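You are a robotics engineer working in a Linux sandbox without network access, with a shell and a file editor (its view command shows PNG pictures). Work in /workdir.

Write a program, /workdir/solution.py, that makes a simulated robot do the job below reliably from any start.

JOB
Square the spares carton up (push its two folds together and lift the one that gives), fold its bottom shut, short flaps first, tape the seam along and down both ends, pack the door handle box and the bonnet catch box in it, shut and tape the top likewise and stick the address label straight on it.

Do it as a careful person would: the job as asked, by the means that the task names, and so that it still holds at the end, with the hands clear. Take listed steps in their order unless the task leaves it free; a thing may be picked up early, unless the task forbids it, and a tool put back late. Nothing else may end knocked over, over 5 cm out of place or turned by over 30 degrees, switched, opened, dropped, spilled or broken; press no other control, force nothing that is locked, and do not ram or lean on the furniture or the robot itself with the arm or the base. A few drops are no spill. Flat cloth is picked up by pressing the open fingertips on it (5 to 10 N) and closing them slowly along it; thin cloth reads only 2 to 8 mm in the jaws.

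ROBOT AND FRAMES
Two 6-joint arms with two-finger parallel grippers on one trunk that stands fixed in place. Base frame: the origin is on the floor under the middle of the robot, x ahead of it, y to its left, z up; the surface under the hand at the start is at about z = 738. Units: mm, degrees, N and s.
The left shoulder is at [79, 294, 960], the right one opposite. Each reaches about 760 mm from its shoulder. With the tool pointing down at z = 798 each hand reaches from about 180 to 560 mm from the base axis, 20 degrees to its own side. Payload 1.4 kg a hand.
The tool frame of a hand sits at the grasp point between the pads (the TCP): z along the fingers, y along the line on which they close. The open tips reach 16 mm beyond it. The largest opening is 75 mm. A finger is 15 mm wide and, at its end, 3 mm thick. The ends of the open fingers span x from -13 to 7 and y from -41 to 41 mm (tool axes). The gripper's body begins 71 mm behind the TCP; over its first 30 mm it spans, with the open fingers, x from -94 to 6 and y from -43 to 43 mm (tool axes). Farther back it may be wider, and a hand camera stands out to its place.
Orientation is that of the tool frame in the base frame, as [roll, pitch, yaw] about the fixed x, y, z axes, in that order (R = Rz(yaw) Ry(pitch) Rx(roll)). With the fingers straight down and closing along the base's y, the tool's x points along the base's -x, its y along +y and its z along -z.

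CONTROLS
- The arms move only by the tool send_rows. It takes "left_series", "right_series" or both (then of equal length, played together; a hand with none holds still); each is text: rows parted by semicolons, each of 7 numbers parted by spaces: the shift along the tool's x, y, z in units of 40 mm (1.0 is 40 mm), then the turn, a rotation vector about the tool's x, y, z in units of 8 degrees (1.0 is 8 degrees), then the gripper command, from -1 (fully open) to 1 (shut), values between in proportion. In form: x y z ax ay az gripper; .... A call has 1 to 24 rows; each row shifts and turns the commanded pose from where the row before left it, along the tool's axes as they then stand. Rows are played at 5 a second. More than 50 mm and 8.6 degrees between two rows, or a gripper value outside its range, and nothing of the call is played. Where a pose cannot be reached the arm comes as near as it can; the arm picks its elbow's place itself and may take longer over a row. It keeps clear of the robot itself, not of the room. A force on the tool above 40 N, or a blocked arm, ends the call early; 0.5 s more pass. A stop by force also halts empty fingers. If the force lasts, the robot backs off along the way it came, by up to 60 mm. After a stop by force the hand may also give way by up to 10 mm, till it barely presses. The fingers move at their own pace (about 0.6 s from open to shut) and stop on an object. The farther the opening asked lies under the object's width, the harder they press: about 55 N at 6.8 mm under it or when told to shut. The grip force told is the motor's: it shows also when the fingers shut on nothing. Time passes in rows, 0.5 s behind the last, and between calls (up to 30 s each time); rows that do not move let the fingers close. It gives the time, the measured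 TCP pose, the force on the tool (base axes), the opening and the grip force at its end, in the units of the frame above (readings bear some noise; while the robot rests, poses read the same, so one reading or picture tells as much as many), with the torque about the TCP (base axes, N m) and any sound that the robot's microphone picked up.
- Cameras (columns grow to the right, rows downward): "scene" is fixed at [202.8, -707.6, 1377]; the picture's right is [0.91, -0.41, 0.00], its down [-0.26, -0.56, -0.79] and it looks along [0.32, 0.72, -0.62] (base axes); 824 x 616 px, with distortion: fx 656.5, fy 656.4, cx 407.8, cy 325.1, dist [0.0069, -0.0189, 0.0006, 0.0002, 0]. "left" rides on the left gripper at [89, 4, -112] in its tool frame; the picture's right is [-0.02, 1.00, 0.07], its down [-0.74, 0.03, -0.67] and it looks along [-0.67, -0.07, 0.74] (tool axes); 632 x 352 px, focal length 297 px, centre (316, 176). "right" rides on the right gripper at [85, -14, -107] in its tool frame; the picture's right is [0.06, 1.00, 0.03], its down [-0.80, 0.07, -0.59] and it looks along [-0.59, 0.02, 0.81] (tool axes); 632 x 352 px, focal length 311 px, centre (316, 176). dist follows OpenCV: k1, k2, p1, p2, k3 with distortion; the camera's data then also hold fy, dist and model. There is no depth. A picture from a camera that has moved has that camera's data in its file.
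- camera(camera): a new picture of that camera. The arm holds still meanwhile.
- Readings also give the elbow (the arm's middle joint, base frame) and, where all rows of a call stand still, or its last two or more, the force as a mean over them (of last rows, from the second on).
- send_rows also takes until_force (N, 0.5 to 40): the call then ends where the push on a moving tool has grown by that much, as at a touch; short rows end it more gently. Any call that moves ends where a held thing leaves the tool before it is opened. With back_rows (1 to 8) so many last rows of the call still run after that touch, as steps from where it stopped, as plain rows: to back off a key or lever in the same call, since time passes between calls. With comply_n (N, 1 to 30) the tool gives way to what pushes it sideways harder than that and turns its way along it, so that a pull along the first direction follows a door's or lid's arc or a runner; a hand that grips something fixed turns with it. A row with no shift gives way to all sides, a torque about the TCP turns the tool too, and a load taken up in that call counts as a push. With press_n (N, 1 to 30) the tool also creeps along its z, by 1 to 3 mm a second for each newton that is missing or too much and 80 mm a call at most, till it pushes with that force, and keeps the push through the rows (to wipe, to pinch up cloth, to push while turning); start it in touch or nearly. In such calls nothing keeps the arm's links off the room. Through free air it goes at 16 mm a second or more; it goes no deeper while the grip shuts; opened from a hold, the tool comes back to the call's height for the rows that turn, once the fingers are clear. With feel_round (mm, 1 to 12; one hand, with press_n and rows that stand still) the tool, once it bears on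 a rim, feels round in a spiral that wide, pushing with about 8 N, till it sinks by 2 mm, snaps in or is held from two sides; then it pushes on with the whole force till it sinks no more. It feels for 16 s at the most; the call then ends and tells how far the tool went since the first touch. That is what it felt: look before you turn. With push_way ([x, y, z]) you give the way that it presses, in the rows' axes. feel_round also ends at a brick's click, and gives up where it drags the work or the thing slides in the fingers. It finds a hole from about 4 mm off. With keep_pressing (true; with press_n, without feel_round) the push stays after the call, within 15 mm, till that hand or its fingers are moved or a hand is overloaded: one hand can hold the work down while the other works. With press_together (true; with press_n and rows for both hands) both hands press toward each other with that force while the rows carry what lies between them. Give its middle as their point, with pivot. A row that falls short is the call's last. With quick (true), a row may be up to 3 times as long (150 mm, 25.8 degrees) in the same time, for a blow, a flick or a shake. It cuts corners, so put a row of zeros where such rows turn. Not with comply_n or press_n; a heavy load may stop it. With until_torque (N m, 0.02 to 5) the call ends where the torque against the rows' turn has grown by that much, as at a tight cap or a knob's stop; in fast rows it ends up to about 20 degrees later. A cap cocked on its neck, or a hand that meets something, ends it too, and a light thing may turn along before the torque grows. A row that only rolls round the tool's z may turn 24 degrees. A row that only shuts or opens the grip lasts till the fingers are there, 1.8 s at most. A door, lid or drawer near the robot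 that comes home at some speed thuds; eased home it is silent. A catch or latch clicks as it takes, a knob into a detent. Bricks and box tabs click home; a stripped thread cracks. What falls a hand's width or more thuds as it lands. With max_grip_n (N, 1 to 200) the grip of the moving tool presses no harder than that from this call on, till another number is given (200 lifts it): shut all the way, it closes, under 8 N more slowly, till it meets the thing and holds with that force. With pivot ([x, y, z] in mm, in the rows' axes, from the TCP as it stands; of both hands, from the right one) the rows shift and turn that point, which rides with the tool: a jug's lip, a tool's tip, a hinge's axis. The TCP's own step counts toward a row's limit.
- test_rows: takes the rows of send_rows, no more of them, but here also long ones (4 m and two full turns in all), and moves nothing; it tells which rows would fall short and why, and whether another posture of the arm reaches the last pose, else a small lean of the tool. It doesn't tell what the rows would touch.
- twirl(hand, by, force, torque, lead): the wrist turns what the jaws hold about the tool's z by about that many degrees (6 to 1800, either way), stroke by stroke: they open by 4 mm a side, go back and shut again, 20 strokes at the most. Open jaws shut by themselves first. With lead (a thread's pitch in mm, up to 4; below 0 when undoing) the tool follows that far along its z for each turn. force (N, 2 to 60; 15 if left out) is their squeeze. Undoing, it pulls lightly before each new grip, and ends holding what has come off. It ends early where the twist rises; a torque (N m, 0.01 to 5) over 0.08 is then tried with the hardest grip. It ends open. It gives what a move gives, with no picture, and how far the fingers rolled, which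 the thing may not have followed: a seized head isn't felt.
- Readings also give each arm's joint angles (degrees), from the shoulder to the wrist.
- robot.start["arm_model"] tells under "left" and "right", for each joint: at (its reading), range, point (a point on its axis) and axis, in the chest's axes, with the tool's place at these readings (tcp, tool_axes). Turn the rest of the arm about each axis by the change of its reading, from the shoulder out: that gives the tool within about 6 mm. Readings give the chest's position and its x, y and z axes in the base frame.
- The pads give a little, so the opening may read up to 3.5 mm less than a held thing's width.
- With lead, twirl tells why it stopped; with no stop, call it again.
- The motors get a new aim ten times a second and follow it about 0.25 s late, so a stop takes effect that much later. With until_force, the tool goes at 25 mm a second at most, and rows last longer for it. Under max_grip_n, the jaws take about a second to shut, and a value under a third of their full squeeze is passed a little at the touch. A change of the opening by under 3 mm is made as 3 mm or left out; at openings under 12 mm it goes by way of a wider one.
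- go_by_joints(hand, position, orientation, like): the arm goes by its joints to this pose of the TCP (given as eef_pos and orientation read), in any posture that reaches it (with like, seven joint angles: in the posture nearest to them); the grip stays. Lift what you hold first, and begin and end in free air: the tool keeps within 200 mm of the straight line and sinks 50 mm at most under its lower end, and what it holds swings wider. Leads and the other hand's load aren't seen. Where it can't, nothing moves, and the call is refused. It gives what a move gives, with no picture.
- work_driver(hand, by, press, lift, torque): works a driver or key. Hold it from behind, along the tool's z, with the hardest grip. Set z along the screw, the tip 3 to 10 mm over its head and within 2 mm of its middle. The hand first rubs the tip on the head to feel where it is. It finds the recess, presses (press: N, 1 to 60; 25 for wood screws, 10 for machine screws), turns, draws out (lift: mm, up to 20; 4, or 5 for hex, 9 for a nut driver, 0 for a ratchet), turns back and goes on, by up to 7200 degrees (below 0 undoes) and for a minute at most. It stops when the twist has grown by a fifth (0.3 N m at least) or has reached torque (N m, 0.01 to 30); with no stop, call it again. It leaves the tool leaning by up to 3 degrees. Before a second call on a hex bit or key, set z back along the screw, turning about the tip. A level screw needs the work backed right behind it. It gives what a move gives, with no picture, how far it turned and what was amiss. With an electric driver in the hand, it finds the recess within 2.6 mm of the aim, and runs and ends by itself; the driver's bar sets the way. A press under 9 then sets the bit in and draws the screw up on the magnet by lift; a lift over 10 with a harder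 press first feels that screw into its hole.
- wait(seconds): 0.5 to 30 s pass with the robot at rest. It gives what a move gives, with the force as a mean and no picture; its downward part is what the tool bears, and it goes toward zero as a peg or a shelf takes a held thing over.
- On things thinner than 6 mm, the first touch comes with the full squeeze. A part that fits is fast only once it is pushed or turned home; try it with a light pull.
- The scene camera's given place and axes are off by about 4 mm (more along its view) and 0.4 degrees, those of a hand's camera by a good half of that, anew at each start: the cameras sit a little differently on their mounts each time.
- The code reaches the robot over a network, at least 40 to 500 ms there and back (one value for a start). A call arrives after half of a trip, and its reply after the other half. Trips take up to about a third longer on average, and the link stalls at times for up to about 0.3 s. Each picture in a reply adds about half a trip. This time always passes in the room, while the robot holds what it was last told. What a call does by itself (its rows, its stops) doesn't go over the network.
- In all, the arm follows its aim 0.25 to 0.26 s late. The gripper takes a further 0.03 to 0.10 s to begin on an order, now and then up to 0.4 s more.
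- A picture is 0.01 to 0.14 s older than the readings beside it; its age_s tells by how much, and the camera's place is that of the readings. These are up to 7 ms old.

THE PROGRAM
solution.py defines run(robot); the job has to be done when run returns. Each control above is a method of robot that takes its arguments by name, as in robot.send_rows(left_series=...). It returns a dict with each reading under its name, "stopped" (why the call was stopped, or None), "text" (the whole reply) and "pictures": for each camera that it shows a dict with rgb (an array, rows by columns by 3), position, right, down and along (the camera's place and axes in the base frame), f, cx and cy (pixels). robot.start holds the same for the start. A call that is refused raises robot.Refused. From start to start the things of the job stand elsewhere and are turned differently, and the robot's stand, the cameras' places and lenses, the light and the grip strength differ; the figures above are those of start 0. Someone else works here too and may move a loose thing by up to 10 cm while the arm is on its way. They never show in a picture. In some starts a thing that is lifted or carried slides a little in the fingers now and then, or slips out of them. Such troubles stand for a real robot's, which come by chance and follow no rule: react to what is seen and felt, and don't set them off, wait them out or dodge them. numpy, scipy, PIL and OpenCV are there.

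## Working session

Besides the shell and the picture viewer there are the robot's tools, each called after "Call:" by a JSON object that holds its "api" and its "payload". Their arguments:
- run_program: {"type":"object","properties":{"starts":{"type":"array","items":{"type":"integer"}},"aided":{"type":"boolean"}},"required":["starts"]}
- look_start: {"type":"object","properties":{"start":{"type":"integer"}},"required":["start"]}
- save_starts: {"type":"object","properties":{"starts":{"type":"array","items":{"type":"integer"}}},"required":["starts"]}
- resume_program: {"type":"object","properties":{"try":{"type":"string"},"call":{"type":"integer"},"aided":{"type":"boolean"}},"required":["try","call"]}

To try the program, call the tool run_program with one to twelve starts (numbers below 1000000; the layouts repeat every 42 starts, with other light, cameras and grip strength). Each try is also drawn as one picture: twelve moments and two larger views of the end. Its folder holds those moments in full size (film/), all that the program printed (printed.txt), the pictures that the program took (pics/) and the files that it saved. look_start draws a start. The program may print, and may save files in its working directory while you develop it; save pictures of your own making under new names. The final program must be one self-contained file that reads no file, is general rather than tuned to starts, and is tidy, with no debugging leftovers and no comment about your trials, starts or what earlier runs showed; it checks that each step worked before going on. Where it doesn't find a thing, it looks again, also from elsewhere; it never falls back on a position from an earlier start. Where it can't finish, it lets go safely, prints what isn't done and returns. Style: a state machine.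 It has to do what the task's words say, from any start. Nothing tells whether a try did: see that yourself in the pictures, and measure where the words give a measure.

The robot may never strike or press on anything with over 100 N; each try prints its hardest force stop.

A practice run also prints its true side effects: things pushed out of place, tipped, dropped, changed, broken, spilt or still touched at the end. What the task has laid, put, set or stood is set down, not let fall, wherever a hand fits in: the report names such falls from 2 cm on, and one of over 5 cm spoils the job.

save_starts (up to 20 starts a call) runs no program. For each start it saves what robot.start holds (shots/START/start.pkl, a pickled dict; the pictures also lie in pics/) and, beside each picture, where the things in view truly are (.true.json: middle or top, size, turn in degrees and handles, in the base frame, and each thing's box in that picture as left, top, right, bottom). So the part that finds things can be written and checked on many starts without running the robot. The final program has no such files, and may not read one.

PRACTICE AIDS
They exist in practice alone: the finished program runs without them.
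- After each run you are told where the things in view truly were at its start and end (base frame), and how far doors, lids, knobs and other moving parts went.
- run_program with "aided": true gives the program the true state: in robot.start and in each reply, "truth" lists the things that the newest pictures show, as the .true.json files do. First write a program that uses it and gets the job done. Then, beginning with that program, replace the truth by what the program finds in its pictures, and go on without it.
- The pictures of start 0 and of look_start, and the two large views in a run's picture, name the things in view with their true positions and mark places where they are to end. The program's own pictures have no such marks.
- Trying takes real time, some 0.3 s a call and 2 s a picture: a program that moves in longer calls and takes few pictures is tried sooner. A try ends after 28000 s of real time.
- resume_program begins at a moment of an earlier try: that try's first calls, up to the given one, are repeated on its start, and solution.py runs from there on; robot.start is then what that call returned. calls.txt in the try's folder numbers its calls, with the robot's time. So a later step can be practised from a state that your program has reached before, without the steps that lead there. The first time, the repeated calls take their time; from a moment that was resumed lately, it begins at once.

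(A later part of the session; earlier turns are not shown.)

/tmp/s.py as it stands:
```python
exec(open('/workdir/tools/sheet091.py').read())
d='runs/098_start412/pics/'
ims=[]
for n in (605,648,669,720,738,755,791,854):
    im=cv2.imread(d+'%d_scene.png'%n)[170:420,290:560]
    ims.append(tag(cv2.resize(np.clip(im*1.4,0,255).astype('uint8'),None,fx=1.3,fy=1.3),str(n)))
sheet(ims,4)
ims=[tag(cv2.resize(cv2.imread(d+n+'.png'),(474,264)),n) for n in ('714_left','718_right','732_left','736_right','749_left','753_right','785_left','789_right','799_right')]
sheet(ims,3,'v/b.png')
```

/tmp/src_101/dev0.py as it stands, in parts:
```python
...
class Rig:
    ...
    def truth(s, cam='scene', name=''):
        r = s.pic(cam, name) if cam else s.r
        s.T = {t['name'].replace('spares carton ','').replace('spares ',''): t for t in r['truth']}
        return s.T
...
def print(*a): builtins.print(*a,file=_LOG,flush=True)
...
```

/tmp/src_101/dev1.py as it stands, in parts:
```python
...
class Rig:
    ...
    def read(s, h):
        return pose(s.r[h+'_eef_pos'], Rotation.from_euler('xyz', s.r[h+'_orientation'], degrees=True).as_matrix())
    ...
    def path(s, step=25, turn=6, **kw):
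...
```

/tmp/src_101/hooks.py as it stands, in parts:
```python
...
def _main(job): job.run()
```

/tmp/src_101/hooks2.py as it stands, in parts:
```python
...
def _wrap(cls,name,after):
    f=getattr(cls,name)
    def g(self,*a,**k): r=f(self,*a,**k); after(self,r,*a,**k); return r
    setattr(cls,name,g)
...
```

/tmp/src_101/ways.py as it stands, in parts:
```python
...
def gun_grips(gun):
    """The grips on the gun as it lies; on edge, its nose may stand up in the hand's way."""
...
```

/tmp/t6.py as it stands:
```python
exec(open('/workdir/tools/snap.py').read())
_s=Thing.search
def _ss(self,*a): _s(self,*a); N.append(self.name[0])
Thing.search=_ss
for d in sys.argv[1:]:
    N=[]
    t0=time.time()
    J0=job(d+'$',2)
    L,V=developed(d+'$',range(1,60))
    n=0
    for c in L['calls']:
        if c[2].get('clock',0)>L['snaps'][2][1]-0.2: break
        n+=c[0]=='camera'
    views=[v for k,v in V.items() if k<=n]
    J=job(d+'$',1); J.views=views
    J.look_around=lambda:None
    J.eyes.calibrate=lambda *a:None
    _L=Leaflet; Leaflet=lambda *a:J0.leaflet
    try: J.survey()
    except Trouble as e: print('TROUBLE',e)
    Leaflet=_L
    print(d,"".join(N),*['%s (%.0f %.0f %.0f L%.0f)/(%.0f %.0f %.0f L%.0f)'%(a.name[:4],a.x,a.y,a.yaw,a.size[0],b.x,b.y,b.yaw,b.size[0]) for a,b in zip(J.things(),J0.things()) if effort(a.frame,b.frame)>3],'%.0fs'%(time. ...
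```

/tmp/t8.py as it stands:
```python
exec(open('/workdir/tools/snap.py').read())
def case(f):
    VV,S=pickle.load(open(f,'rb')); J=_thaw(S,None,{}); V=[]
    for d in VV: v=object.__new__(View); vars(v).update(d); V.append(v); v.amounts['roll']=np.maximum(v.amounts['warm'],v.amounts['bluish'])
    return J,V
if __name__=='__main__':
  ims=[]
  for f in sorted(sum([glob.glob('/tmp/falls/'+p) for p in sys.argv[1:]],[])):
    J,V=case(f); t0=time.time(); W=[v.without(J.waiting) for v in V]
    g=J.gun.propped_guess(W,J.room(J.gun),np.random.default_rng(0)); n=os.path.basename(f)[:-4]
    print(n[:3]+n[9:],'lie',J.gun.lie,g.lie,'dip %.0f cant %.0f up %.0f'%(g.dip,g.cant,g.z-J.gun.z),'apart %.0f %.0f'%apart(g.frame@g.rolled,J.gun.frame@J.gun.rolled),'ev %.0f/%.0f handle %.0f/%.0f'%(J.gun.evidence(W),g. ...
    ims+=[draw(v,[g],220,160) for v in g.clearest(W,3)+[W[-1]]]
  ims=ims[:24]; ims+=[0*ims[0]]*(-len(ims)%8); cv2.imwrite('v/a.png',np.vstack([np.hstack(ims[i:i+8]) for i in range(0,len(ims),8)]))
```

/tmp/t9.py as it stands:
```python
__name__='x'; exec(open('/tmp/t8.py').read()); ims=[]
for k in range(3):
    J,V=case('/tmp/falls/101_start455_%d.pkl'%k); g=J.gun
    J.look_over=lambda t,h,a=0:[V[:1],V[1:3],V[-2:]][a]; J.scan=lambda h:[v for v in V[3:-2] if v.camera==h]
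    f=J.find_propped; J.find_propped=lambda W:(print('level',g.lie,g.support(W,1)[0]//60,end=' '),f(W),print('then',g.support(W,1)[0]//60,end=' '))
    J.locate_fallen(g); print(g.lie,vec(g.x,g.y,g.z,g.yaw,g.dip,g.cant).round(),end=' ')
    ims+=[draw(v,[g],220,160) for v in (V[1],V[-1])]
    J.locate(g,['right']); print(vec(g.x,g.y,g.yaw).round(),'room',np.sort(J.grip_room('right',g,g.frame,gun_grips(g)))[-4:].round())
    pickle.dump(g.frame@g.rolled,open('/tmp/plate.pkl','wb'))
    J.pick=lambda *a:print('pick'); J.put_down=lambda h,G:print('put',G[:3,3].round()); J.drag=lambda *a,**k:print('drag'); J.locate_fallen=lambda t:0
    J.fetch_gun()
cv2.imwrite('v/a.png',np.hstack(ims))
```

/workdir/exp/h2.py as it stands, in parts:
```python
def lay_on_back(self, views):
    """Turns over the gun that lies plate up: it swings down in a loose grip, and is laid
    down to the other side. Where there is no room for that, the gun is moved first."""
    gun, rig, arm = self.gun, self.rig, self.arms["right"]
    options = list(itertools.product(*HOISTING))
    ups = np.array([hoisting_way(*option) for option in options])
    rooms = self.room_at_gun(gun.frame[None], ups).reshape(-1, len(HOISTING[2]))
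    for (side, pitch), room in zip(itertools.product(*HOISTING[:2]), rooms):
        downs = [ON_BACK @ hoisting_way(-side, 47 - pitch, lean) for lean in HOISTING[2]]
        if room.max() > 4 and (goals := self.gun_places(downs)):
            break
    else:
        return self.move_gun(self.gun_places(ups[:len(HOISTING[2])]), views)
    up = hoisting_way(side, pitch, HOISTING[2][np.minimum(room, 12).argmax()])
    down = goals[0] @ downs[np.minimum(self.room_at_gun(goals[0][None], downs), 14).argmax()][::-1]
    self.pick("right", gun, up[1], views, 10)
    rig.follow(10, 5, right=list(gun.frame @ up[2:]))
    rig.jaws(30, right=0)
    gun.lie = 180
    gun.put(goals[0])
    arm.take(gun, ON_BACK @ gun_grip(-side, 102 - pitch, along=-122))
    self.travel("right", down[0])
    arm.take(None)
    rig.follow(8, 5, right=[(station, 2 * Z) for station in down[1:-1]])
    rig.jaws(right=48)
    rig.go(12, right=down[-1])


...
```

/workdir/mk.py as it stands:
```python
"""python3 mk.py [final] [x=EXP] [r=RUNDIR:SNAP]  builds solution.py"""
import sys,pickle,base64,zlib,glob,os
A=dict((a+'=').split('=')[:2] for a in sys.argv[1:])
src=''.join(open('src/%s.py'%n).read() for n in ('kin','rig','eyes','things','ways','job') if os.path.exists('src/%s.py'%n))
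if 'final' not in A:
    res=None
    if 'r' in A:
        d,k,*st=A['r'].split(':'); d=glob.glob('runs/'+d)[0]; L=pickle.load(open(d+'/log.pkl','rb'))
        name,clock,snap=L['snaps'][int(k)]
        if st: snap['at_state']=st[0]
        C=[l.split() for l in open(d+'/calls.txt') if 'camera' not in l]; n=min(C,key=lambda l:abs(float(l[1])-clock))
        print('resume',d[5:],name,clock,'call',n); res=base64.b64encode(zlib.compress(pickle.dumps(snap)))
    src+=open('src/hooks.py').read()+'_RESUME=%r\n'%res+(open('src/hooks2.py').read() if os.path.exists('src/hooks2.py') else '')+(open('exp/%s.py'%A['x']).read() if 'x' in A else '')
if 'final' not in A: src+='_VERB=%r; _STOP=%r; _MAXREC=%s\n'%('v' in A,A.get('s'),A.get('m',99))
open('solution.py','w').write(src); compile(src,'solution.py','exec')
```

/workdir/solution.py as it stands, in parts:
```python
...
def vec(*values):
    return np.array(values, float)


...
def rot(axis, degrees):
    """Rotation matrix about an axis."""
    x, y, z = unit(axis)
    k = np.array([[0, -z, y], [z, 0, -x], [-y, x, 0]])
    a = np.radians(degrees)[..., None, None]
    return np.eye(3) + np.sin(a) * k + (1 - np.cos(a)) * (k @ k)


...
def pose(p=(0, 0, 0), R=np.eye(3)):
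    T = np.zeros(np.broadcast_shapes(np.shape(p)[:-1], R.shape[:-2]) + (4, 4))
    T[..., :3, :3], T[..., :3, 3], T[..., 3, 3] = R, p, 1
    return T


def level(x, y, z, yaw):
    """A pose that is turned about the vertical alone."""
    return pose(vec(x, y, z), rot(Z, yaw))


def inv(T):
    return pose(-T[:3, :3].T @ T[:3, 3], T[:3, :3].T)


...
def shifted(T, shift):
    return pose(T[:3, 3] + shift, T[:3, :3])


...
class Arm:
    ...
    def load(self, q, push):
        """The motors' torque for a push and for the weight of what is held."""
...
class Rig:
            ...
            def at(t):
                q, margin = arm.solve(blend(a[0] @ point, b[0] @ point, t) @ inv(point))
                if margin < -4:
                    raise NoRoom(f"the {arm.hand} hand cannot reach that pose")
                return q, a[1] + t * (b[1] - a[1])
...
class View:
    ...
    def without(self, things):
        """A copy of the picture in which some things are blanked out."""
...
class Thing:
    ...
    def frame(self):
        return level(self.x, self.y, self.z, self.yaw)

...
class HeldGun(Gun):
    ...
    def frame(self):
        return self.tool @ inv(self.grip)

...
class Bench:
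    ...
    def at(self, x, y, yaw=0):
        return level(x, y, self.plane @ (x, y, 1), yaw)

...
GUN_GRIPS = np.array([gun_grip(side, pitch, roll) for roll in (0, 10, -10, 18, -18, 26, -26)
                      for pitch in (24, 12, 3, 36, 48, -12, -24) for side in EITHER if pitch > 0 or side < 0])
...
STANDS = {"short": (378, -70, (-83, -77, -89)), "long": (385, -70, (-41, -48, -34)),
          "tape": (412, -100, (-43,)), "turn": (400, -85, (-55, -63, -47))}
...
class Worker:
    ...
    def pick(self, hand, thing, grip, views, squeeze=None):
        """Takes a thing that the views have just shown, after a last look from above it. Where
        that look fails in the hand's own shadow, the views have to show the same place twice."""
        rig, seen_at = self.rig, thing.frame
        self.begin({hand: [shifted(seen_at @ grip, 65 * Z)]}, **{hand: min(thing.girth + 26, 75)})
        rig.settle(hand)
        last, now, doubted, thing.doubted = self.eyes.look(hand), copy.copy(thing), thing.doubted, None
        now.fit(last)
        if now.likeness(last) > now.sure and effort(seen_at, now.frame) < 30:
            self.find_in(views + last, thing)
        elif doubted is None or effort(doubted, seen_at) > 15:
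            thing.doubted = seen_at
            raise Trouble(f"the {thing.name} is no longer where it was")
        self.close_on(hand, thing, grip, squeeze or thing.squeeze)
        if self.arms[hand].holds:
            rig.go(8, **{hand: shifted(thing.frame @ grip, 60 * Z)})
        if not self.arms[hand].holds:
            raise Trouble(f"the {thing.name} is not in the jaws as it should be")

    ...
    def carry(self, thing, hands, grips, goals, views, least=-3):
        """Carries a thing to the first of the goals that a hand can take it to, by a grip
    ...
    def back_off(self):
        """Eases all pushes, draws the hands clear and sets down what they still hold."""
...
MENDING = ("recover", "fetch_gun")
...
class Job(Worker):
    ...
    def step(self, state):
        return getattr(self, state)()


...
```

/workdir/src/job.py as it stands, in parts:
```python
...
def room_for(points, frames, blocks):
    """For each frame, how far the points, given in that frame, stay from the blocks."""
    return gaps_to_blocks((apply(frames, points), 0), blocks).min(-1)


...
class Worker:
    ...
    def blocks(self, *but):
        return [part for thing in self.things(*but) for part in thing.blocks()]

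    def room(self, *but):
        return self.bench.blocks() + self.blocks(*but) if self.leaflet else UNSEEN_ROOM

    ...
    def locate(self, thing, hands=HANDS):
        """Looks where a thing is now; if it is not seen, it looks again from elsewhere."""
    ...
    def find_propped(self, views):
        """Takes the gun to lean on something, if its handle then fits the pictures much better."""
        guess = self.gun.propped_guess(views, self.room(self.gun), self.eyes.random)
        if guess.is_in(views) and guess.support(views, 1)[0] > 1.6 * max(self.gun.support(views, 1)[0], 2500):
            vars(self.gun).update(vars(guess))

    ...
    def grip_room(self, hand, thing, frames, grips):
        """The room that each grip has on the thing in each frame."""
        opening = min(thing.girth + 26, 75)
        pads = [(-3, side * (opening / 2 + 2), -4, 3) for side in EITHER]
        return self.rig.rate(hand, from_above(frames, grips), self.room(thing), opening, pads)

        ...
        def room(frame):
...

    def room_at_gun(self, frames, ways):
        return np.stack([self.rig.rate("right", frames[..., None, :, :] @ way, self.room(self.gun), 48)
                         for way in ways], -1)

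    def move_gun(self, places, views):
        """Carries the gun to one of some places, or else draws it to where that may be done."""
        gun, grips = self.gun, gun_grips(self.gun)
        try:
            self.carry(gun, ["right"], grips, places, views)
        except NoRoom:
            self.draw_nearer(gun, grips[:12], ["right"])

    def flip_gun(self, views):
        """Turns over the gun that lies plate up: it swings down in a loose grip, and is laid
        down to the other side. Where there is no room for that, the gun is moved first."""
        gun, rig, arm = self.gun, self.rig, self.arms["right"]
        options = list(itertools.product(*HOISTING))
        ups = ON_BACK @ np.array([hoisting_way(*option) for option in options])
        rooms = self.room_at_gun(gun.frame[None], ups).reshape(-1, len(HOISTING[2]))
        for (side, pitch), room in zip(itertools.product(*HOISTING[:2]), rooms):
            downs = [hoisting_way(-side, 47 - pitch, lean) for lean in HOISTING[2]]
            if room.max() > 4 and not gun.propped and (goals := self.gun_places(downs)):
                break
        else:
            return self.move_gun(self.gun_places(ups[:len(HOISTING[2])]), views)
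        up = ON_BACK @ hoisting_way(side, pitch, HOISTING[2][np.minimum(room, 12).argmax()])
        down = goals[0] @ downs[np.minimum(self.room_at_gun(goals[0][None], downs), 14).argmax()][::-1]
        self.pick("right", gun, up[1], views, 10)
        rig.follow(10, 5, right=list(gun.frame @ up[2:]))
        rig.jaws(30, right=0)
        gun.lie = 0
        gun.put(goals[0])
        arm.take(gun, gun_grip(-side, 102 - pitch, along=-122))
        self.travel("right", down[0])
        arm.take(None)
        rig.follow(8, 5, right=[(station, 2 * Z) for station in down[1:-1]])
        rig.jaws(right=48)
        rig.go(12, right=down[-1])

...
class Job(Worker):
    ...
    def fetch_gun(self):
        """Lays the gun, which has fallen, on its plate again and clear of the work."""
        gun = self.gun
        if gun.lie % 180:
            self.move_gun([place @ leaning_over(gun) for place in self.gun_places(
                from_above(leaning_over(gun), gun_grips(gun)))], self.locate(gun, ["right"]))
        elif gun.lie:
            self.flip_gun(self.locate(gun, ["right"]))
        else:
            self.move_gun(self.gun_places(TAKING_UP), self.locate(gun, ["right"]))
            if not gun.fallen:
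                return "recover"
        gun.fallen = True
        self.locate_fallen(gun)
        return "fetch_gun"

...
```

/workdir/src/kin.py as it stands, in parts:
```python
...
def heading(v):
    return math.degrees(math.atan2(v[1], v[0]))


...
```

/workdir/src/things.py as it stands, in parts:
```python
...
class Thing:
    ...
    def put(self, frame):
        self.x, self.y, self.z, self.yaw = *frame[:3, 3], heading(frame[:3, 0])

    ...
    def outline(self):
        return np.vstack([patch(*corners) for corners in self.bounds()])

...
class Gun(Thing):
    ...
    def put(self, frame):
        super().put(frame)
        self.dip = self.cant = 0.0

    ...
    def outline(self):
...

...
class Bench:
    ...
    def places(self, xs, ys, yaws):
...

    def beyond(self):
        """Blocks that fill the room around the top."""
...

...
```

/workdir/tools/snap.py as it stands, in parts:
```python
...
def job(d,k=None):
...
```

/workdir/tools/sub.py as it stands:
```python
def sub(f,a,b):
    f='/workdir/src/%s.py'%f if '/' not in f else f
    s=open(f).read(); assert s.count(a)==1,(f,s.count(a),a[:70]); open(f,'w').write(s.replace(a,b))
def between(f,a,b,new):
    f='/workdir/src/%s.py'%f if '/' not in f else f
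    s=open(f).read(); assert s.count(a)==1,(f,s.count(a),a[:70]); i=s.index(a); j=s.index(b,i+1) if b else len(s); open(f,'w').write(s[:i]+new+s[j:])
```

```bash
cd /workdir && python3 - <<'E'
exec(open('/workdir/tools/sub.py').read())
sub('job','''            if room.max() > 4 and not gun.propped and (goals''','''            if room.max() > 4 and (goals''')
sub('job','''        if gun.lie % 180:
            self.move_gun([place''','''        if gun.propped:
            self.move_gun(self.spare_places(), self.locate(gun, ["right"]))
        elif gun.lie % 180:
            self.move_gun([place''')
sub('job','''    def room_at_gun(self''','''    def spare_places(self):
        """Free places for the gun, however it is turned; those with room for most grips come first."""
        goals = self.bench.places(range(220, 620, 40), range(-720, -200, 40), range(0, 360, 15))
        goals = goals[room_for(self.gun.outline(), goals, self.blocks(self.gun) + self.bench.beyond()) > 15]
        rooms = self.grip_room("right", self.gun, goals, gun_grips(self.gun))
        return goals[np.argsort(-np.count_nonzero(rooms > 6, 1))]

    def room_at_gun(self''')
sub('/tmp/t9.py',"J.put_down=lambda h,G:print('put',G[:3,3].round())","J.put_down=lambda h,G:(print('put',G[:3,3].round(),round(heading(G[:3,0])),G[2,2].round(2)),g.put(G))")
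sub('/tmp/t9.py',"    J.fetch_gun()\n","    t0=time.time(); J.fetch_gun(); print(time.time()-t0); J.locate=lambda *a:0; J.fetch_gun()\n")
E
python3 /tmp/t9.py; cat exp/h4.py
```

```text
level 0 -138.0 then 290.0 -90 [ 715. -313.  781.  165.   59.    2.] [ 716. -312.  166.] room [14. 15. 25. 30.]
pick
put [ 260. -480.  729.] -120 1.0
3.3212153911590576
pick
put [ 302. -460.  748.] -35 0.53
level 0 -124.0 then 322.0 -90 [ 716. -308.  781.  161.   59.   -5.] [ 716. -304.  161.] room [15. 20. 25. 31.]
pick
put [ 260. -480.  729.] -120 1.0
3.2435879707336426
pick
put [ 302. -460.  748.] -35 0.53
level 0 -138.0 then 236.0 -90 [ 716. -312.  779.  165.   59.    2.] [ 716. -310.  166.] room [13. 17. 25. 30.]
pick
put [ 260. -480.  729.] -120 1.0
3.1336162090301514
pick
put [ 302. -460.  748.] -35 0.53
def _main(job):
    global DRAGGING
    gun=job.gun; f=Rig.follow; job.stands={w:job.bench.at(x,y,ys[0]) for w,(x,y,ys) in STANDS.items()}
    def fol(rig,*a,**ways):
        f(rig,*a,**ways); t=_R.truth.get('blue tape gun')
        if t: print('   ',_R.last['clock'],apply(inv(F)@rig.arms['right'].place,TIP).round(),'gun',apply(inv(F)@job.gauge,t['centre']).round(),t['yaw'],t['tilt'],'w',rig.arms['right'].width)
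    Rig.follow=fol; D=DRAGGING
    for i in (3,2,1,0):
        job.locate(gun,['right']); F=gun.frame; toward=unit((BASE['right']-gun.middle)*(1,1,0)); away=-toward@F[:3,:3]
        hook,press=([0]+gun.hooks(away)+[(vec(26,7,55)-30*away,5)])[i-4] or gun.hooks(away)[0]
        DRAGGING=((55,),(0,45,-45)); print('hook',i,hook,press)
        try: job.drag(gun,{'right':[apply(F,hook)+far*toward for far in (0,40)]},press)
        except Trouble as e: print('TROUBLE',e); job.back_off()
    DRAGGING=D
    for s in (-1,1):
        try:
            views=job.locate(gun,['right']); F=gun.frame; up=pose(59*Z,rot(X,76*s)); G=GUN_GRIPS[:12]; print('stand',s)
            job.carry(gun,['right'],G,[p@up for p in job.gun_places(from_above(up,G))],views)
            gun.put(job.bench.at(gun.x,gun.y,gun.yaw)); gun.fallen=True; job.failed='pack'; state='recover'
            for i in range(5):
                state=job.step(state); F=gun.frame
                if state not in MENDING or not gun.fallen: break
        except Trouble as e: print('TROUBLE',e); job.back_off()
```

```bash
cd /workdir && python3 - <<'E'
__name__='x'; exec(open('/tmp/t8.py').read())
J,V=case('/tmp/falls/101_start455_0.pkl'); P=inv(J.leaflet.frame)@pickle.load(open('/tmp/plate.pkl','rb')); print(P.round(2))
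open('/workdir/exp/p1.py','w').write('''def _main(job):
    state='come_home'
    while state!='lay_out': state=job.step(state)
    gun=job.gun; job.stands={w:job.bench.at(x,y,ys[0]) for w,(x,y,ys) in STANDS.items()}
    P=np.array(%r); Q=level(P[0,3],-147,0,-90)@pose(70*Z,rot(Y,28))
    for name,T in (('edge',P),('plate',Q)):
        try:
            views=job.locate(gun,['right']); print('LEAN',name)
            job.carry(gun,['right'],GUN_GRIPS,[job.leaflet.frame@pose(a*X)@T for a in (0,40,-40,80,-80,120,160,200)],views)
        except Trouble as e: print('TROUBLE',e); job.back_off(); continue
        gun.put(job.bench.at(gun.x-80,gun.y+40,10)); gun.fallen=True; job.failed='pack'; state='recover'
        for i in range(9):
            try: state=job.step(state)
            except Trouble as e: print('TROUBLE',e); state='recover'
            if state not in MENDING: break
def _fp(j,r,v):
    g=j.gun; t=_R.truth.get('blue tape gun',{}); print('  propped',g.lie,vec(g.x,g.y,g.z,g.yaw,g.dip,g.cant).round(),'true',t.get('centre'),t.get('yaw'),t.get('tilt'))
_wrap(Worker,'find_propped',_fp)
'''%P.round(4).tolist())
E
python3 mk.py x=p1
```

```text
[[ -0.1   0.1   1.  -82.8]
 [ -0.8   0.6  -0.2 -70.7]
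 [ -0.6  -0.8   0.   74.1]
 [  0.    0.    0.    1. ]]
```

Call:
{"api": "run_program", "payload": {"starts": [455,457], "aided": true}}

```text
start 455: the program ran to its end; ended at 829 s after 459 calls; force stops 0; side effects: none; picture: runs/103_start455/film.png
truly, at the start (base frame, mm): spares carton middle [370.0, -164.0, 736.0], turned -93.0 degrees; door handle box middle [392.0, 69.0, 753.0], turned 153.0 degrees; spares carton inside top [325.0, -161.0, 812.0], turned -93.0 degrees; bonnet catch box middle [337.0, 173.0, 754.0], turned 166.0 degrees; address label middle [580.0, 85.0, 809.0], turned -92.0 degrees; spares carton left bottom flap middle [287.0, -128.0, 742.0], turned to 0.0 degrees (shut 90.0, open 0.0); spares carton front bottom flap middle [281.0, -158.0, 736.0], turned to 0.0 degrees (shut 90.0, open 0.0); spares carton left wall middle [371.0, -134.0, 742.0], turned to 2.0 degrees (shut 90.0, open 0.0); spares carton back bottom flap middle [272.0, -308.0, 745.0], turned to 0.0 degrees (shut 90.0, open 0.0); spares carton back wall middle [360.0, -313.0, 745.0], turned to 178.0 degrees (shut 90.0, open 0.0); spares carton right bottom flap middle [274.0, -338.0, 738.0], turned to -0.0 degrees (shut 90.0, open 0.0); spares carton left top flap middle [456.0, -139.0, 742.0], turned to 0.0 degrees (shut 90.0, open 0.0); spares carton right wall middle [359.0, -344.0, 738.0], turned to 2.0 degrees (shut 90.0, open 0.0); spares carton front top flap middle [458.0, -169.0, 736.0], turned to 0.0 degrees (shut 90.0, open 0.0); spares carton back top flap middle [449.0, -319.0, 745.0], turned to 0.0 degrees (shut 90.0, open 0.0); spares carton right top flap middle [443.0, -348.0, 738.0], turned to -0.0 degrees (shut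 90.0, open 0.0)
truly, at the end (base frame, mm): door handle box middle [392.0, 69.0, 753.0], turned 153.0 degrees; spares carton inside top [273.0, -174.0, 812.0], turned -82.0 degrees; bonnet catch box middle [337.0, 173.0, 754.0], turned 166.0 degrees; address label middle [580.0, 85.0, 809.0], turned -92.0 degrees; blue tape gun middle [451.0, -547.0, 763.0], turned 55.0 degrees; spares carton right top flap middle [427.0, -333.0, 738.0], turned to 0.0 degrees (shut 90.0, open 0.0); spares carton right wall middle [343.0, -346.0, 738.0], turned to 2.0 degrees (shut 90.0, open 0.0); spares carton back top flap middle [427.0, -303.0, 745.0], turned to -0.0 degrees (shut 90.0, open 0.0); spares carton back wall middle [339.0, -316.0, 745.0], turned to 178.0 degrees (shut 90.0, open 0.0); spares carton right bottom flap middle [259.0, -358.0, 738.0], turned to -0.0 degrees (shut 90.0, open 0.0); spares carton back bottom flap middle [251.0, -328.0, 745.0], turned to 0.0 degrees (shut 90.0, open 0.0); medium grille slat middle [357.0, -947.0, 753.0], turned -94.0 degrees; longest grille slat middle [352.0, -1011.0, 753.0], turned -94.0 degrees; slat holder middle [352.0, -1011.0, 742.0], turned -94.0 degrees
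truly, parts that move: spares carton left bottom flap turns from 90 (shut) to 0 (open) degrees: 0 at the start, 0 to 0 on the way, 0 at the end; spares carton front bottom flap turns from 90 (shut) to 0 (open) degrees: 0 at the start, 0 to 0 on the way, 0 at the end; spares carton left wall turns from 90 (shut) to 0 (open) degrees: 2 at the start, 2 to 2 on the way, 2 at the end; spares carton back bottom flap turns from 90 (shut) to 0 (open) degrees: 0 at the start, 0 to 0 on the way, 0 at the end; spares carton back wall turns from 90 (shut) to 0 (open) degrees: 178 at the start, 178 to 178 on the way, 178 at the end; spares carton right bottom flap turns from 90 (shut) to 0 (open) degrees: -0 at the start, -0 to -0 on the way, -0 at the end; spares carton left top flap turns from 90 (shut) to 0 (open) degrees: 0 at the start, 0 to 0.5 on the way, 0.4 at the end; spares carton right wall turns from 90 (shut) to 0 (open) degrees: 2 at the start, 2 to 2 on the way, 2 at the end

start 457: the program ran to its end; ended at 489 s after 340 calls; force stops 0; side effects: none; picture: runs/103_start457/film.png
truly, at the start (base frame, mm): spares carton middle [394.0, -71.0, 737.0], turned -96.0 degrees; door handle box middle [381.0, 189.0, 753.0], turned 134.0 degrees; spares carton inside top [349.0, -66.0, 814.0], turned -96.0 degrees; bonnet catch box middle [317.0, 99.0, 754.0], turned -169.0 degrees; address label middle [521.0, 107.0, 811.0], turned -103.0 degrees; spares carton left bottom flap middle [312.0, -32.0, 744.0], turned to 0.0 degrees (shut 90.0, open 0.0); spares carton front bottom flap middle [305.0, -61.0, 737.0], turned to 0.0 degrees (shut 90.0, open 0.0); spares carton left wall middle [397.0, -41.0, 744.0], turned to 2.0 degrees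 (shut 90.0, open 0.0); spares carton back bottom flap middle [289.0, -210.0, 746.0], turned to 0.0 degrees (shut 90.0, open 0.0); spares carton back wall middle [377.0, -220.0, 746.0], turned to 178.0 degrees (shut 90.0, open 0.0); spares carton right bottom flap middle [290.0, -241.0, 740.0], turned to -0.0 degrees (shut 90.0, open 0.0); spares carton left top flap middle [481.0, -50.0, 744.0], turned to 0.0 degrees (shut 90.0, open 0.0); spares carton front top flap middle [482.0, -81.0, 737.0], turned to 0.0 degrees (shut 90.0, open 0.0); spares carton right wall middle [374.0, -250.0, 740.0], turned to 2.0 degrees (shut 90.0, open 0.0); spares carton back top flap middle [466.0, -230.0, 746.0], turned to 0.0 degrees (shut 90.0, open 0.0); spares carton right top flap middle [459.0, -259.0, 740.0], turned to -0.0 degrees (shut 90.0, open 0.0)
truly, at the end (base frame, mm): door handle box middle [381.0, 189.0, 753.0], turned 134.0 degrees; spares carton inside top [349.0, -66.0, 814.0], turned -96.0 degrees; bonnet catch box middle [317.0, 99.0, 754.0], turned -169.0 degrees; address label middle [521.0, 107.0, 811.0], turned -103.0 degrees; spares carton back bottom flap middle [289.0, -210.0, 746.0], turned to 0.0 degrees (shut 90.0, open 0.0); spares carton left bottom flap middle [312.0, -32.0, 744.0], turned to 0.0 degrees (shut 90.0, open 0.0); spares carton left wall middle [397.0, -41.0, 744.0], turned to 2.0 degrees (shut 90.0, open 0.0); spares carton right bottom flap middle [290.0, -241.0, 740.0], turned to 0.0 degrees (shut 90.0, open 0.0); spares carton front bottom flap middle [305.0, -61.0, 737.0], turned to 0.0 degrees (shut 90.0, open 0.0); spares carton back wall middle [377.0, -220.0, 746.0], turned to 178.0 degrees (shut 90.0, open 0.0); spares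 carton right wall middle [374.0, -250.0, 740.0], turned to 2.0 degrees (shut 90.0, open 0.0); spares carton left top flap middle [481.0, -50.0, 744.0], turned to 0.0 degrees (shut 90.0, open 0.0); spares carton front top flap middle [482.0, -81.0, 737.0], turned to 0.0 degrees (shut 90.0, open 0.0); spares carton back top flap middle [466.0, -230.0, 746.0], turned to 0.5 degrees (shut 90.0, open 0.0); spares carton right top flap middle [458.0, -259.0, 740.0], turned to -0.1 degrees (shut 90.0, open 0.0); label feeder middle [546.0, 101.0, 773.0], turned -103.0 degrees
truly, parts that move: spares carton left bottom flap turns from 90 (shut) to 0 (open) degrees: 0 at the start, 0 to 0 on the way, 0 at the end; spares carton front bottom flap turns from 90 (shut) to 0 (open) degrees: 0 at the start, 0 to 0 on the way, 0 at the end; spares carton left wall turns from 90 (shut) to 0 (open) degrees: 2 at the start, 2 to 2 on the way, 2 at the end; spares carton back bottom flap turns from 90 (shut) to 0 (open) degrees: 0 at the start, 0 to 0 on the way, 0 at the end; spares carton back wall turns from 90 (shut) to 0 (open) degrees: 178 at the start, 178 to 178 on the way, 178 at the end; spares carton right bottom flap turns from 90 (shut) to 0 (open) degrees: -0 at the start, -0 to -0 on the way, 0 at the end; spares carton left top flap turns from 90 (shut) to 0 (open) degrees: 0 at the start, 0 to 0 on the way, 0 at the end; spares carton front top flap turns from 90 (shut) to 0 (open) degrees: 0 at the start, 0 to 0.1 on the way, 0 at the end
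```

```bash
cd /workdir && cp final_101.py.txt solution.py; grep -h -v -E "NOT FOUND|see carton|gauge|bench" runs/102_*/out.txt | grep -v -E "see tape" | cut -c1-150
```

```text
grep: runs/102_*/out.txt: No such file or directory
```

```bash
cd /workdir; grep -h -v -E "NOT FOUND|see carton|gauge|bench" runs/103_*/out.txt | grep -v -E "see tape" | cut -c1-150
```

```text
0 come_home t0 cpu0
1 survey t5 cpu0
2 note_gun t240 cpu29
LEAN edge
TROUBLE no hand can carry the tape gun to a free place
LEAN plate
3 recover t299 cpu31
  propped 0 [ 611. -238.  778.  171.   32.  -28.] true [618.0, -245.0, 810.0] 172.0 42
4 fetch_gun t404 cpu56
TROUBLE the tape gun is not in the jaws as it should be
5 recover t430 cpu58
  propped -90 [ 525. -253.  729. -150.    0.    0.] true [636.0, -204.0, 763.0] -172.0 0
6 fetch_gun t540 cpu87
TROUBLE the tape gun was not found
7 recover t582 cpu92
  propped -90 [ 530. -254.  729. -152.    0.    0.] true [636.0, -204.0, 763.0] -172.0 0
8 fetch_gun t633 cpu107
TROUBLE the tape gun was not found
9 recover t677 cpu112
  propped 0 [ 611. -214.  729. -170.    0.    0.] true [636.0, -204.0, 763.0] -172.0 0
10 fetch_gun t725 cpu127
  propped 0 [ 566. -209.  729. -180.    0.    0.] true [591.0, -202.0, 763.0] 180.0 0
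11 fetch_gun t790 cpu144
peak MB 429
0 come_home t0 cpu0
1 survey t4 cpu0
2 note_gun t185 cpu29
LEAN edge
TROUBLE no hand can carry the tape gun to a free place
LEAN plate
3 recover t230 cpu32
  propped 0 [ 608. -127.  781. -165.   27.  -35.] true [600.0, -173.0, 812.0] -166.0 45
4 fetch_gun t311 cpu59
TROUBLE the tape gun is no longer where it was
5 recover t327 cpu60
  propped -90 [ 640. -168.  783. -145.   43.   55.] true [600.0, -173.0, 812.0] -166.0 45
6 fetch_gun t370 cpu75
TROUBLE the tape gun is not in the jaws as it should be
7 recover t392 cpu77
  propped 0 [ 613. -164.  731. -104.    0.    0.] true [605.0, -178.0, 765.0] -107.0 0
8 fetch_gun t437 cpu95
9 recover t477 cpu99
peak MB 391
```

```bash
cd /workdir && python3 - <<'E'
exec(open('/workdir/tools/sub.py').read())
sub('job','''[shifted(seen_at @ grip, 65 * Z)]''','''[seen_at @ pose(65 * Z) @ grip]''')
E
cat > /tmp/t10.py <<'E'
__name__='x'; exec(open('/tmp/t8.py').read()); n=0
for f in sorted(glob.glob('/tmp/falls/*'))[int(sys.argv[1])::2]:
    J,V=case(f); J.find_propped([v.without(J.waiting) for v in V]); n+=1
    if J.gun.propped: print('PROPPED',os.path.basename(f),J.gun.lie,round(J.gun.dip),round(J.gun.cant))
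print(n,'cases')
E
(python3 /tmp/t10.py 0 > /tmp/a.txt 2>&1 & python3 /tmp/t10.py 1 > /tmp/b.txt 2>&1; wait); cat /tmp/a.txt /tmp/b.txt; python3 /tmp/t6.py 099_start419 100_start424; python3 mk.py final && python3 tools/lint.py | cut -c1-200; awk '{ if (length>m) m=length } END {print m, NR}' solution.py
```

```text
PROPPED 101_start455_1.pkl -90 59 -5
34 cases
PROPPED 101_start455_0.pkl -90 59 2
PROPPED 101_start455_2.pkl -90 59 2
34 cases
099_start419 ctadbb bonn (495 197 158 L85)/(627 390 138 L133) 19s
100_start424 ctadb 20s
once: []
unused in dragging_cost {'hand'}
unused in clamping_cost {'hand'}
lines>110: 22 prints: ['print(f"{state}: {trouble}")', 'print("Not done: " + "; ".join(undone) if undone else "The carton is packed, taped and labelled.")'] []
119 3022
```

```bash
cd /workdir && cp solution.py final_104.py.txt && rm -rf /tmp/src_104 && cp -r src /tmp/src_104 && md5sum solution.py
```

```text
a9caa0457bd3cab4ad3bd7991797f345  solution.py
```

Call:
{"api": "run_program", "payload": {"starts": [459,460,461]}}

```text
start 459: the program ran to its end; ended at 1933 s after 992 calls; force stops 0; side effects: none; picture: runs/104_start459/film.png
truly, at the start (base frame, mm): spares carton middle [478.0, -73.0, 746.0], turned -153.0 degrees; door handle box middle [545.0, 137.0, 761.0], turned 102.0 degrees; spares carton inside top [458.0, -34.0, 823.0], turned -153.0 degrees; bonnet catch box middle [678.0, 88.0, 762.0], turned -180.0 degrees; address label middle [708.0, -50.0, 819.0], turned -126.0 degrees; spares carton back bottom flap middle [304.0, -61.0, 755.0], turned to 0.0 degrees (shut 90.0, open 0.0); spares carton right bottom flap middle [279.0, -78.0, 749.0], turned to -0.0 degrees (shut 90.0, open 0.0); spares carton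 back wall middle [344.0, -141.0, 755.0], turned to 178.0 degrees (shut 90.0, open 0.0); spares carton right wall middle [317.0, -154.0, 749.0], turned to 2.0 degrees (shut 90.0, open 0.0); spares carton back top flap middle [384.0, -220.0, 755.0], turned to 0.0 degrees (shut 90.0, open 0.0); spares carton front bottom flap middle [438.0, 6.0, 746.0], turned to 0.0 degrees (shut 90.0, open 0.0); spares carton left bottom flap middle [467.0, 16.0, 753.0], turned to 0.0 degrees (shut 90.0, open 0.0); spares carton left wall middle [505.0, -60.0, 753.0], turned to 2.0 degrees (shut 90.0, open 0.0); spares carton front top flap middle [518.0, -153.0, 746.0], turned to 0.0 degrees (shut 90.0, open 0.0); spares carton left top flap middle [543.0, -136.0, 753.0], turned to 0.0 degrees (shut 90.0, open 0.0)
truly, at the end (base frame, mm): spares carton middle [478.0, -43.0, 797.0], turned -45.0 degrees; address label middle [447.0, -70.0, 849.0], turned -134.0 degrees; spares carton back top flap middle [401.0, -129.0, 847.0], turned to 90.2 degrees (shut 90.0, open 0.0); spares carton back wall middle [374.0, -156.0, 797.0], turned to 92.5 degrees (shut 90.0, open 0.0); blue tape gun middle [306.0, -504.0, 773.0], turned -21.0 degrees; spares carton right top flap middle [473.0, -149.0, 843.0], turned to 90.0 degrees (shut 90.0, open 0.0); spares carton left top flap middle [379.0, -50.0, 843.0], turned to 90.0 degrees (shut 90.0, open 0.0); spares carton left wall middle [351.0, -24.0, 797.0], turned to 87.5 degrees (shut 90.0, open 0.0); spares carton front top flap middle [451.0, -70.0, 847.0], turned to 90.3 degrees (shut 90.0, open 0.0); spares carton right wall middle [501.0, -175.0, 797.0], turned to 87.5 degrees (shut 90.0, open 0.0)
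truly, parts that move: spares carton back bottom flap turns from 90 (shut) to 0 (open) degrees: 0 at the start, -18 to 90.3 on the way, 90 at the end; spares carton right bottom flap turns from 90 (shut) to 0 (open) degrees: -0 at the start, -0.5 to 144.2 on the way, 89.7 at the end; spares carton back wall turns from 90 (shut) to 0 (open) degrees: 178 at the start, 45 to 178 on the way, 92.5 at the end; spares carton right wall turns from 90 (shut) to 0 (open) degrees: 2 at the start, 2 to 92.2 on the way, 87.5 at the end; spares carton back top flap turns from 90 (shut) to 0 (open) degrees: 0 at the start, -6.3 to 90.3 on the way, 90.2 at the end; spares carton front bottom flap turns from 90 (shut) to 0 (open) degrees: 0 at the start, -13.4 to 90.3 on the way, 90 at the end; spares carton left bottom flap turns from 90 (shut) to 0 (open) degrees: 0 at the start, -15.5 to 148.7 on the way, 89.7 at the end; spares carton left wall turns from 90 (shut) to 0 (open) degrees: 2 at the start, 2 to 135 on the way, 87.5 at the end
The carton is packed, taped and labelled.

start 460: the program ran to its end; ended at 2369 s after 1066 calls; force stops 0; side effects: none; picture: runs/104_start460/film.png
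truly, at the start (base frame, mm): door handle box middle [453.0, -4.0, 756.0], turned -89.0 degrees; spares carton inside top [449.0, -215.0, 817.0], turned -76.0 degrees; bonnet catch box middle [418.0, 168.0, 757.0], turned -55.0 degrees; address label middle [612.0, 80.0, 814.0], turned -84.0 degrees; spares carton left bottom flap middle [402.0, -196.0, 747.0], turned to 0.0 degrees (shut 90.0, open 0.0); spares carton front bottom flap middle [406.0, -226.0, 741.0], turned to 0.0 degrees (shut 90.0, open 0.0); spares carton left wall middle [485.0, -175.0, 747.0], turned to 2.0 degrees (shut 90.0, open 0.0); spares carton back bottom flap middle [442.0, -371.0, 750.0], turned to 0.0 degrees (shut 90.0, open 0.0); spares carton left top flap middle [567.0, -155.0, 747.0], turned to 0.0 degrees (shut 90.0, open 0.0); spares carton front top flap middle [578.0, -183.0, 741.0], turned to 0.0 degrees (shut 90.0, open 0.0); spares carton back wall middle [528.0, -350.0, 750.0], turned to 178.0 degrees (shut 90.0, open 0.0); spares carton back top flap middle [615.0, -329.0, 750.0], turned to 0.0 degrees (shut 90.0, open 0.0)
truly, at the end (base frame, mm): spares carton middle [473.0, -43.0, 791.0], turned -44.0 degrees; address label middle [445.0, -75.0, 844.0], turned -137.0 degrees; spares carton back top flap middle [397.0, -130.0, 842.0], turned to 90.2 degrees (shut 90.0, open 0.0); spares carton back wall middle [371.0, -157.0, 791.0], turned to 92.6 degrees (shut 90.0, open 0.0); spares carton right top flap middle [470.0, -149.0, 838.0], turned to 89.9 degrees (shut 90.0, open 0.0); spares carton left top flap middle [374.0, -51.0, 838.0], turned to 89.9 degrees (shut 90.0, open 0.0); spares carton left wall middle [346.0, -26.0, 791.0], turned to 87.4 degrees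 (shut 90.0, open 0.0); spares carton front top flap middle [447.0, -70.0, 842.0], turned to 90.2 degrees (shut 90.0, open 0.0); spares carton right wall middle [498.0, -175.0, 791.0], turned to 87.4 degrees (shut 90.0, open 0.0)
truly, parts that move: spares carton left bottom flap turns from 90 (shut) to 0 (open) degrees: 0 at the start, -16 to 148.1 on the way, 89.7 at the end; spares carton front bottom flap turns from 90 (shut) to 0 (open) degrees: 0 at the start, -13.1 to 90.3 on the way, 90 at the end; spares carton left wall turns from 90 (shut) to 0 (open) degrees: 2 at the start, 2 to 135 on the way, 87.4 at the end; spares carton back bottom flap turns from 90 (shut) to 0 (open) degrees: 0 at the start, -18.3 to 90.3 on the way, 90 at the end; spares carton left top flap turns from 90 (shut) to 0 (open) degrees: 0 at the start, -15.6 to 149.3 on the way, 89.9 at the end; spares carton front top flap turns from 90 (shut) to 0 (open) degrees: 0 at the start, -18.2 to 90.3 on the way, 90.2 at the end; spares carton back wall turns from 90 (shut) to 0 (open) degrees: 178 at the start, 45 to 178 on the way, 92.6 at the end; spares carton back top flap turns from 90 (shut) to 0 (open) degrees: 0 at the start, -6.9 to 90.3 on the way, 90.2 at the end
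take_gun: stopped in row 9 (right hand): the held thing left the tool; the commanded pose is now the measured one
The carton is packed, taped and labelled.

start 461: the program ran to its end; ended at 2205 s after 1074 calls; force stops 1, the hardest at 40 N; side effects: none; picture: runs/104_start461/film.png
truly, at the start (base frame, mm): spares carton middle [376.0, -118.0, 733.0], turned -97.0 degrees; door handle box middle [449.0, 54.0, 749.0], turned -47.0 degrees; spares carton inside top [332.0, -112.0, 810.0], turned -97.0 degrees; bonnet catch box middle [501.0, 201.0, 750.0], turned 159.0 degrees; address label middle [656.0, 40.0, 806.0], turned -142.0 degrees; spares carton left bottom flap middle [295.0, -77.0, 739.0], turned to 0.0 degrees (shut 90.0, open 0.0); spares carton front bottom flap middle [288.0, -106.0, 733.0], turned to 0.0 degrees (shut 90.0, open 0.0); spares carton left wall middle [380.0, -88.0, 739.0], turned to 2.0 degrees (shut 90.0, open 0.0); spares carton back bottom flap middle [268.0, -255.0, 742.0], turned to 0.0 degrees (shut 90.0, open 0.0); spares carton back wall middle [356.0, -267.0, 742.0], turned to 178.0 degrees (shut 90.0, open 0.0); spares carton left top flap middle [464.0, -99.0, 739.0], turned to 0.0 degrees (shut 90.0, open 0.0); spares carton front top flap middle [464.0, -129.0, 733.0], turned to 0.0 degrees (shut 90.0, open 0.0); spares carton back top flap middle [445.0, -278.0, 742.0], turned to 0.0 degrees (shut 90.0, open 0.0); blue tape gun middle [147.0, -481.0, 760.0], turned -39.0 degrees
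truly, at the end (base frame, mm): spares carton middle [477.0, -37.0, 784.0], turned -44.0 degrees; address label middle [446.0, -63.0, 836.0], turned -133.0 degrees; spares carton back top flap middle [402.0, -125.0, 834.0], turned to 90.2 degrees (shut 90.0, open 0.0); spares carton back wall middle [375.0, -152.0, 784.0], turned to 92.5 degrees (shut 90.0, open 0.0); blue tape gun middle [166.0, -505.0, 760.0], turned -33.0 degrees; spares carton right top flap middle [474.0, -144.0, 830.0], turned to 89.9 degrees (shut 90.0, open 0.0); spares carton left top flap middle [378.0, -46.0, 830.0], turned to 89.9 degrees (shut 90.0, open 0.0); spares carton left wall middle [349.0, -20.0, 784.0], turned to 87.5 degrees (shut 90.0, open 0.0); spares carton front top flap middle [451.0, -65.0, 834.0], turned to 90.2 degrees (shut 90.0, open 0.0); spares carton right wall middle [503.0, -169.0, 784.0], turned to 87.5 degrees (shut 90.0, open 0.0)
truly, parts that move: spares carton left bottom flap turns from 90 (shut) to 0 (open) degrees: 0 at the start, -16 to 149 on the way, 89.7 at the end; spares carton front bottom flap turns from 90 (shut) to 0 (open) degrees: 0 at the start, -14.2 to 90.3 on the way, 90 at the end; spares carton left wall turns from 90 (shut) to 0 (open) degrees: 2 at the start, 2 to 135 on the way, 87.5 at the end; spares carton back bottom flap turns from 90 (shut) to 0 (open) degrees: 0 at the start, -18.8 to 90.3 on the way, 90 at the end; spares carton back wall turns from 90 (shut) to 0 (open) degrees: 178 at the start, 45 to 178 on the way, 92.5 at the end; spares carton left top flap turns from 90 (shut) to 0 (open) degrees: 0 at the start, -15.9 to 149.4 on the way, 89.9 at the end; spares carton front top flap turns from 90 (shut) to 0 (open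) degrees: 0 at the start, -19.9 to 90.3 on the way, 90.2 at the end; spares carton back top flap turns from 90 (shut) to 0 (open) degrees: 0 at the start, -8.5 to 90.3 on the way, 90.2 at the end
clear: stopped in row 1 (right hand): the force on the tool passed its limit at 40 N (the readings are from after the stop); the commanded pose is now the measured one
clear: no hand can carry the tape gun to a free place
clear: no hand can carry the tape gun to a free place
clear: no hand can carry the tape gun to a free place
clear: no hand can carry the tape gun to a free place
clear: no hand can carry the tape gun to a free place
clear: no hand can carry the tape gun to a free place
clear: no hand can carry the tape gun to a free place
clear: no hand can carry the tape gun to a free place
clear: no hand can carry the tape gun to a free place
Not done: put the tape gun back
```

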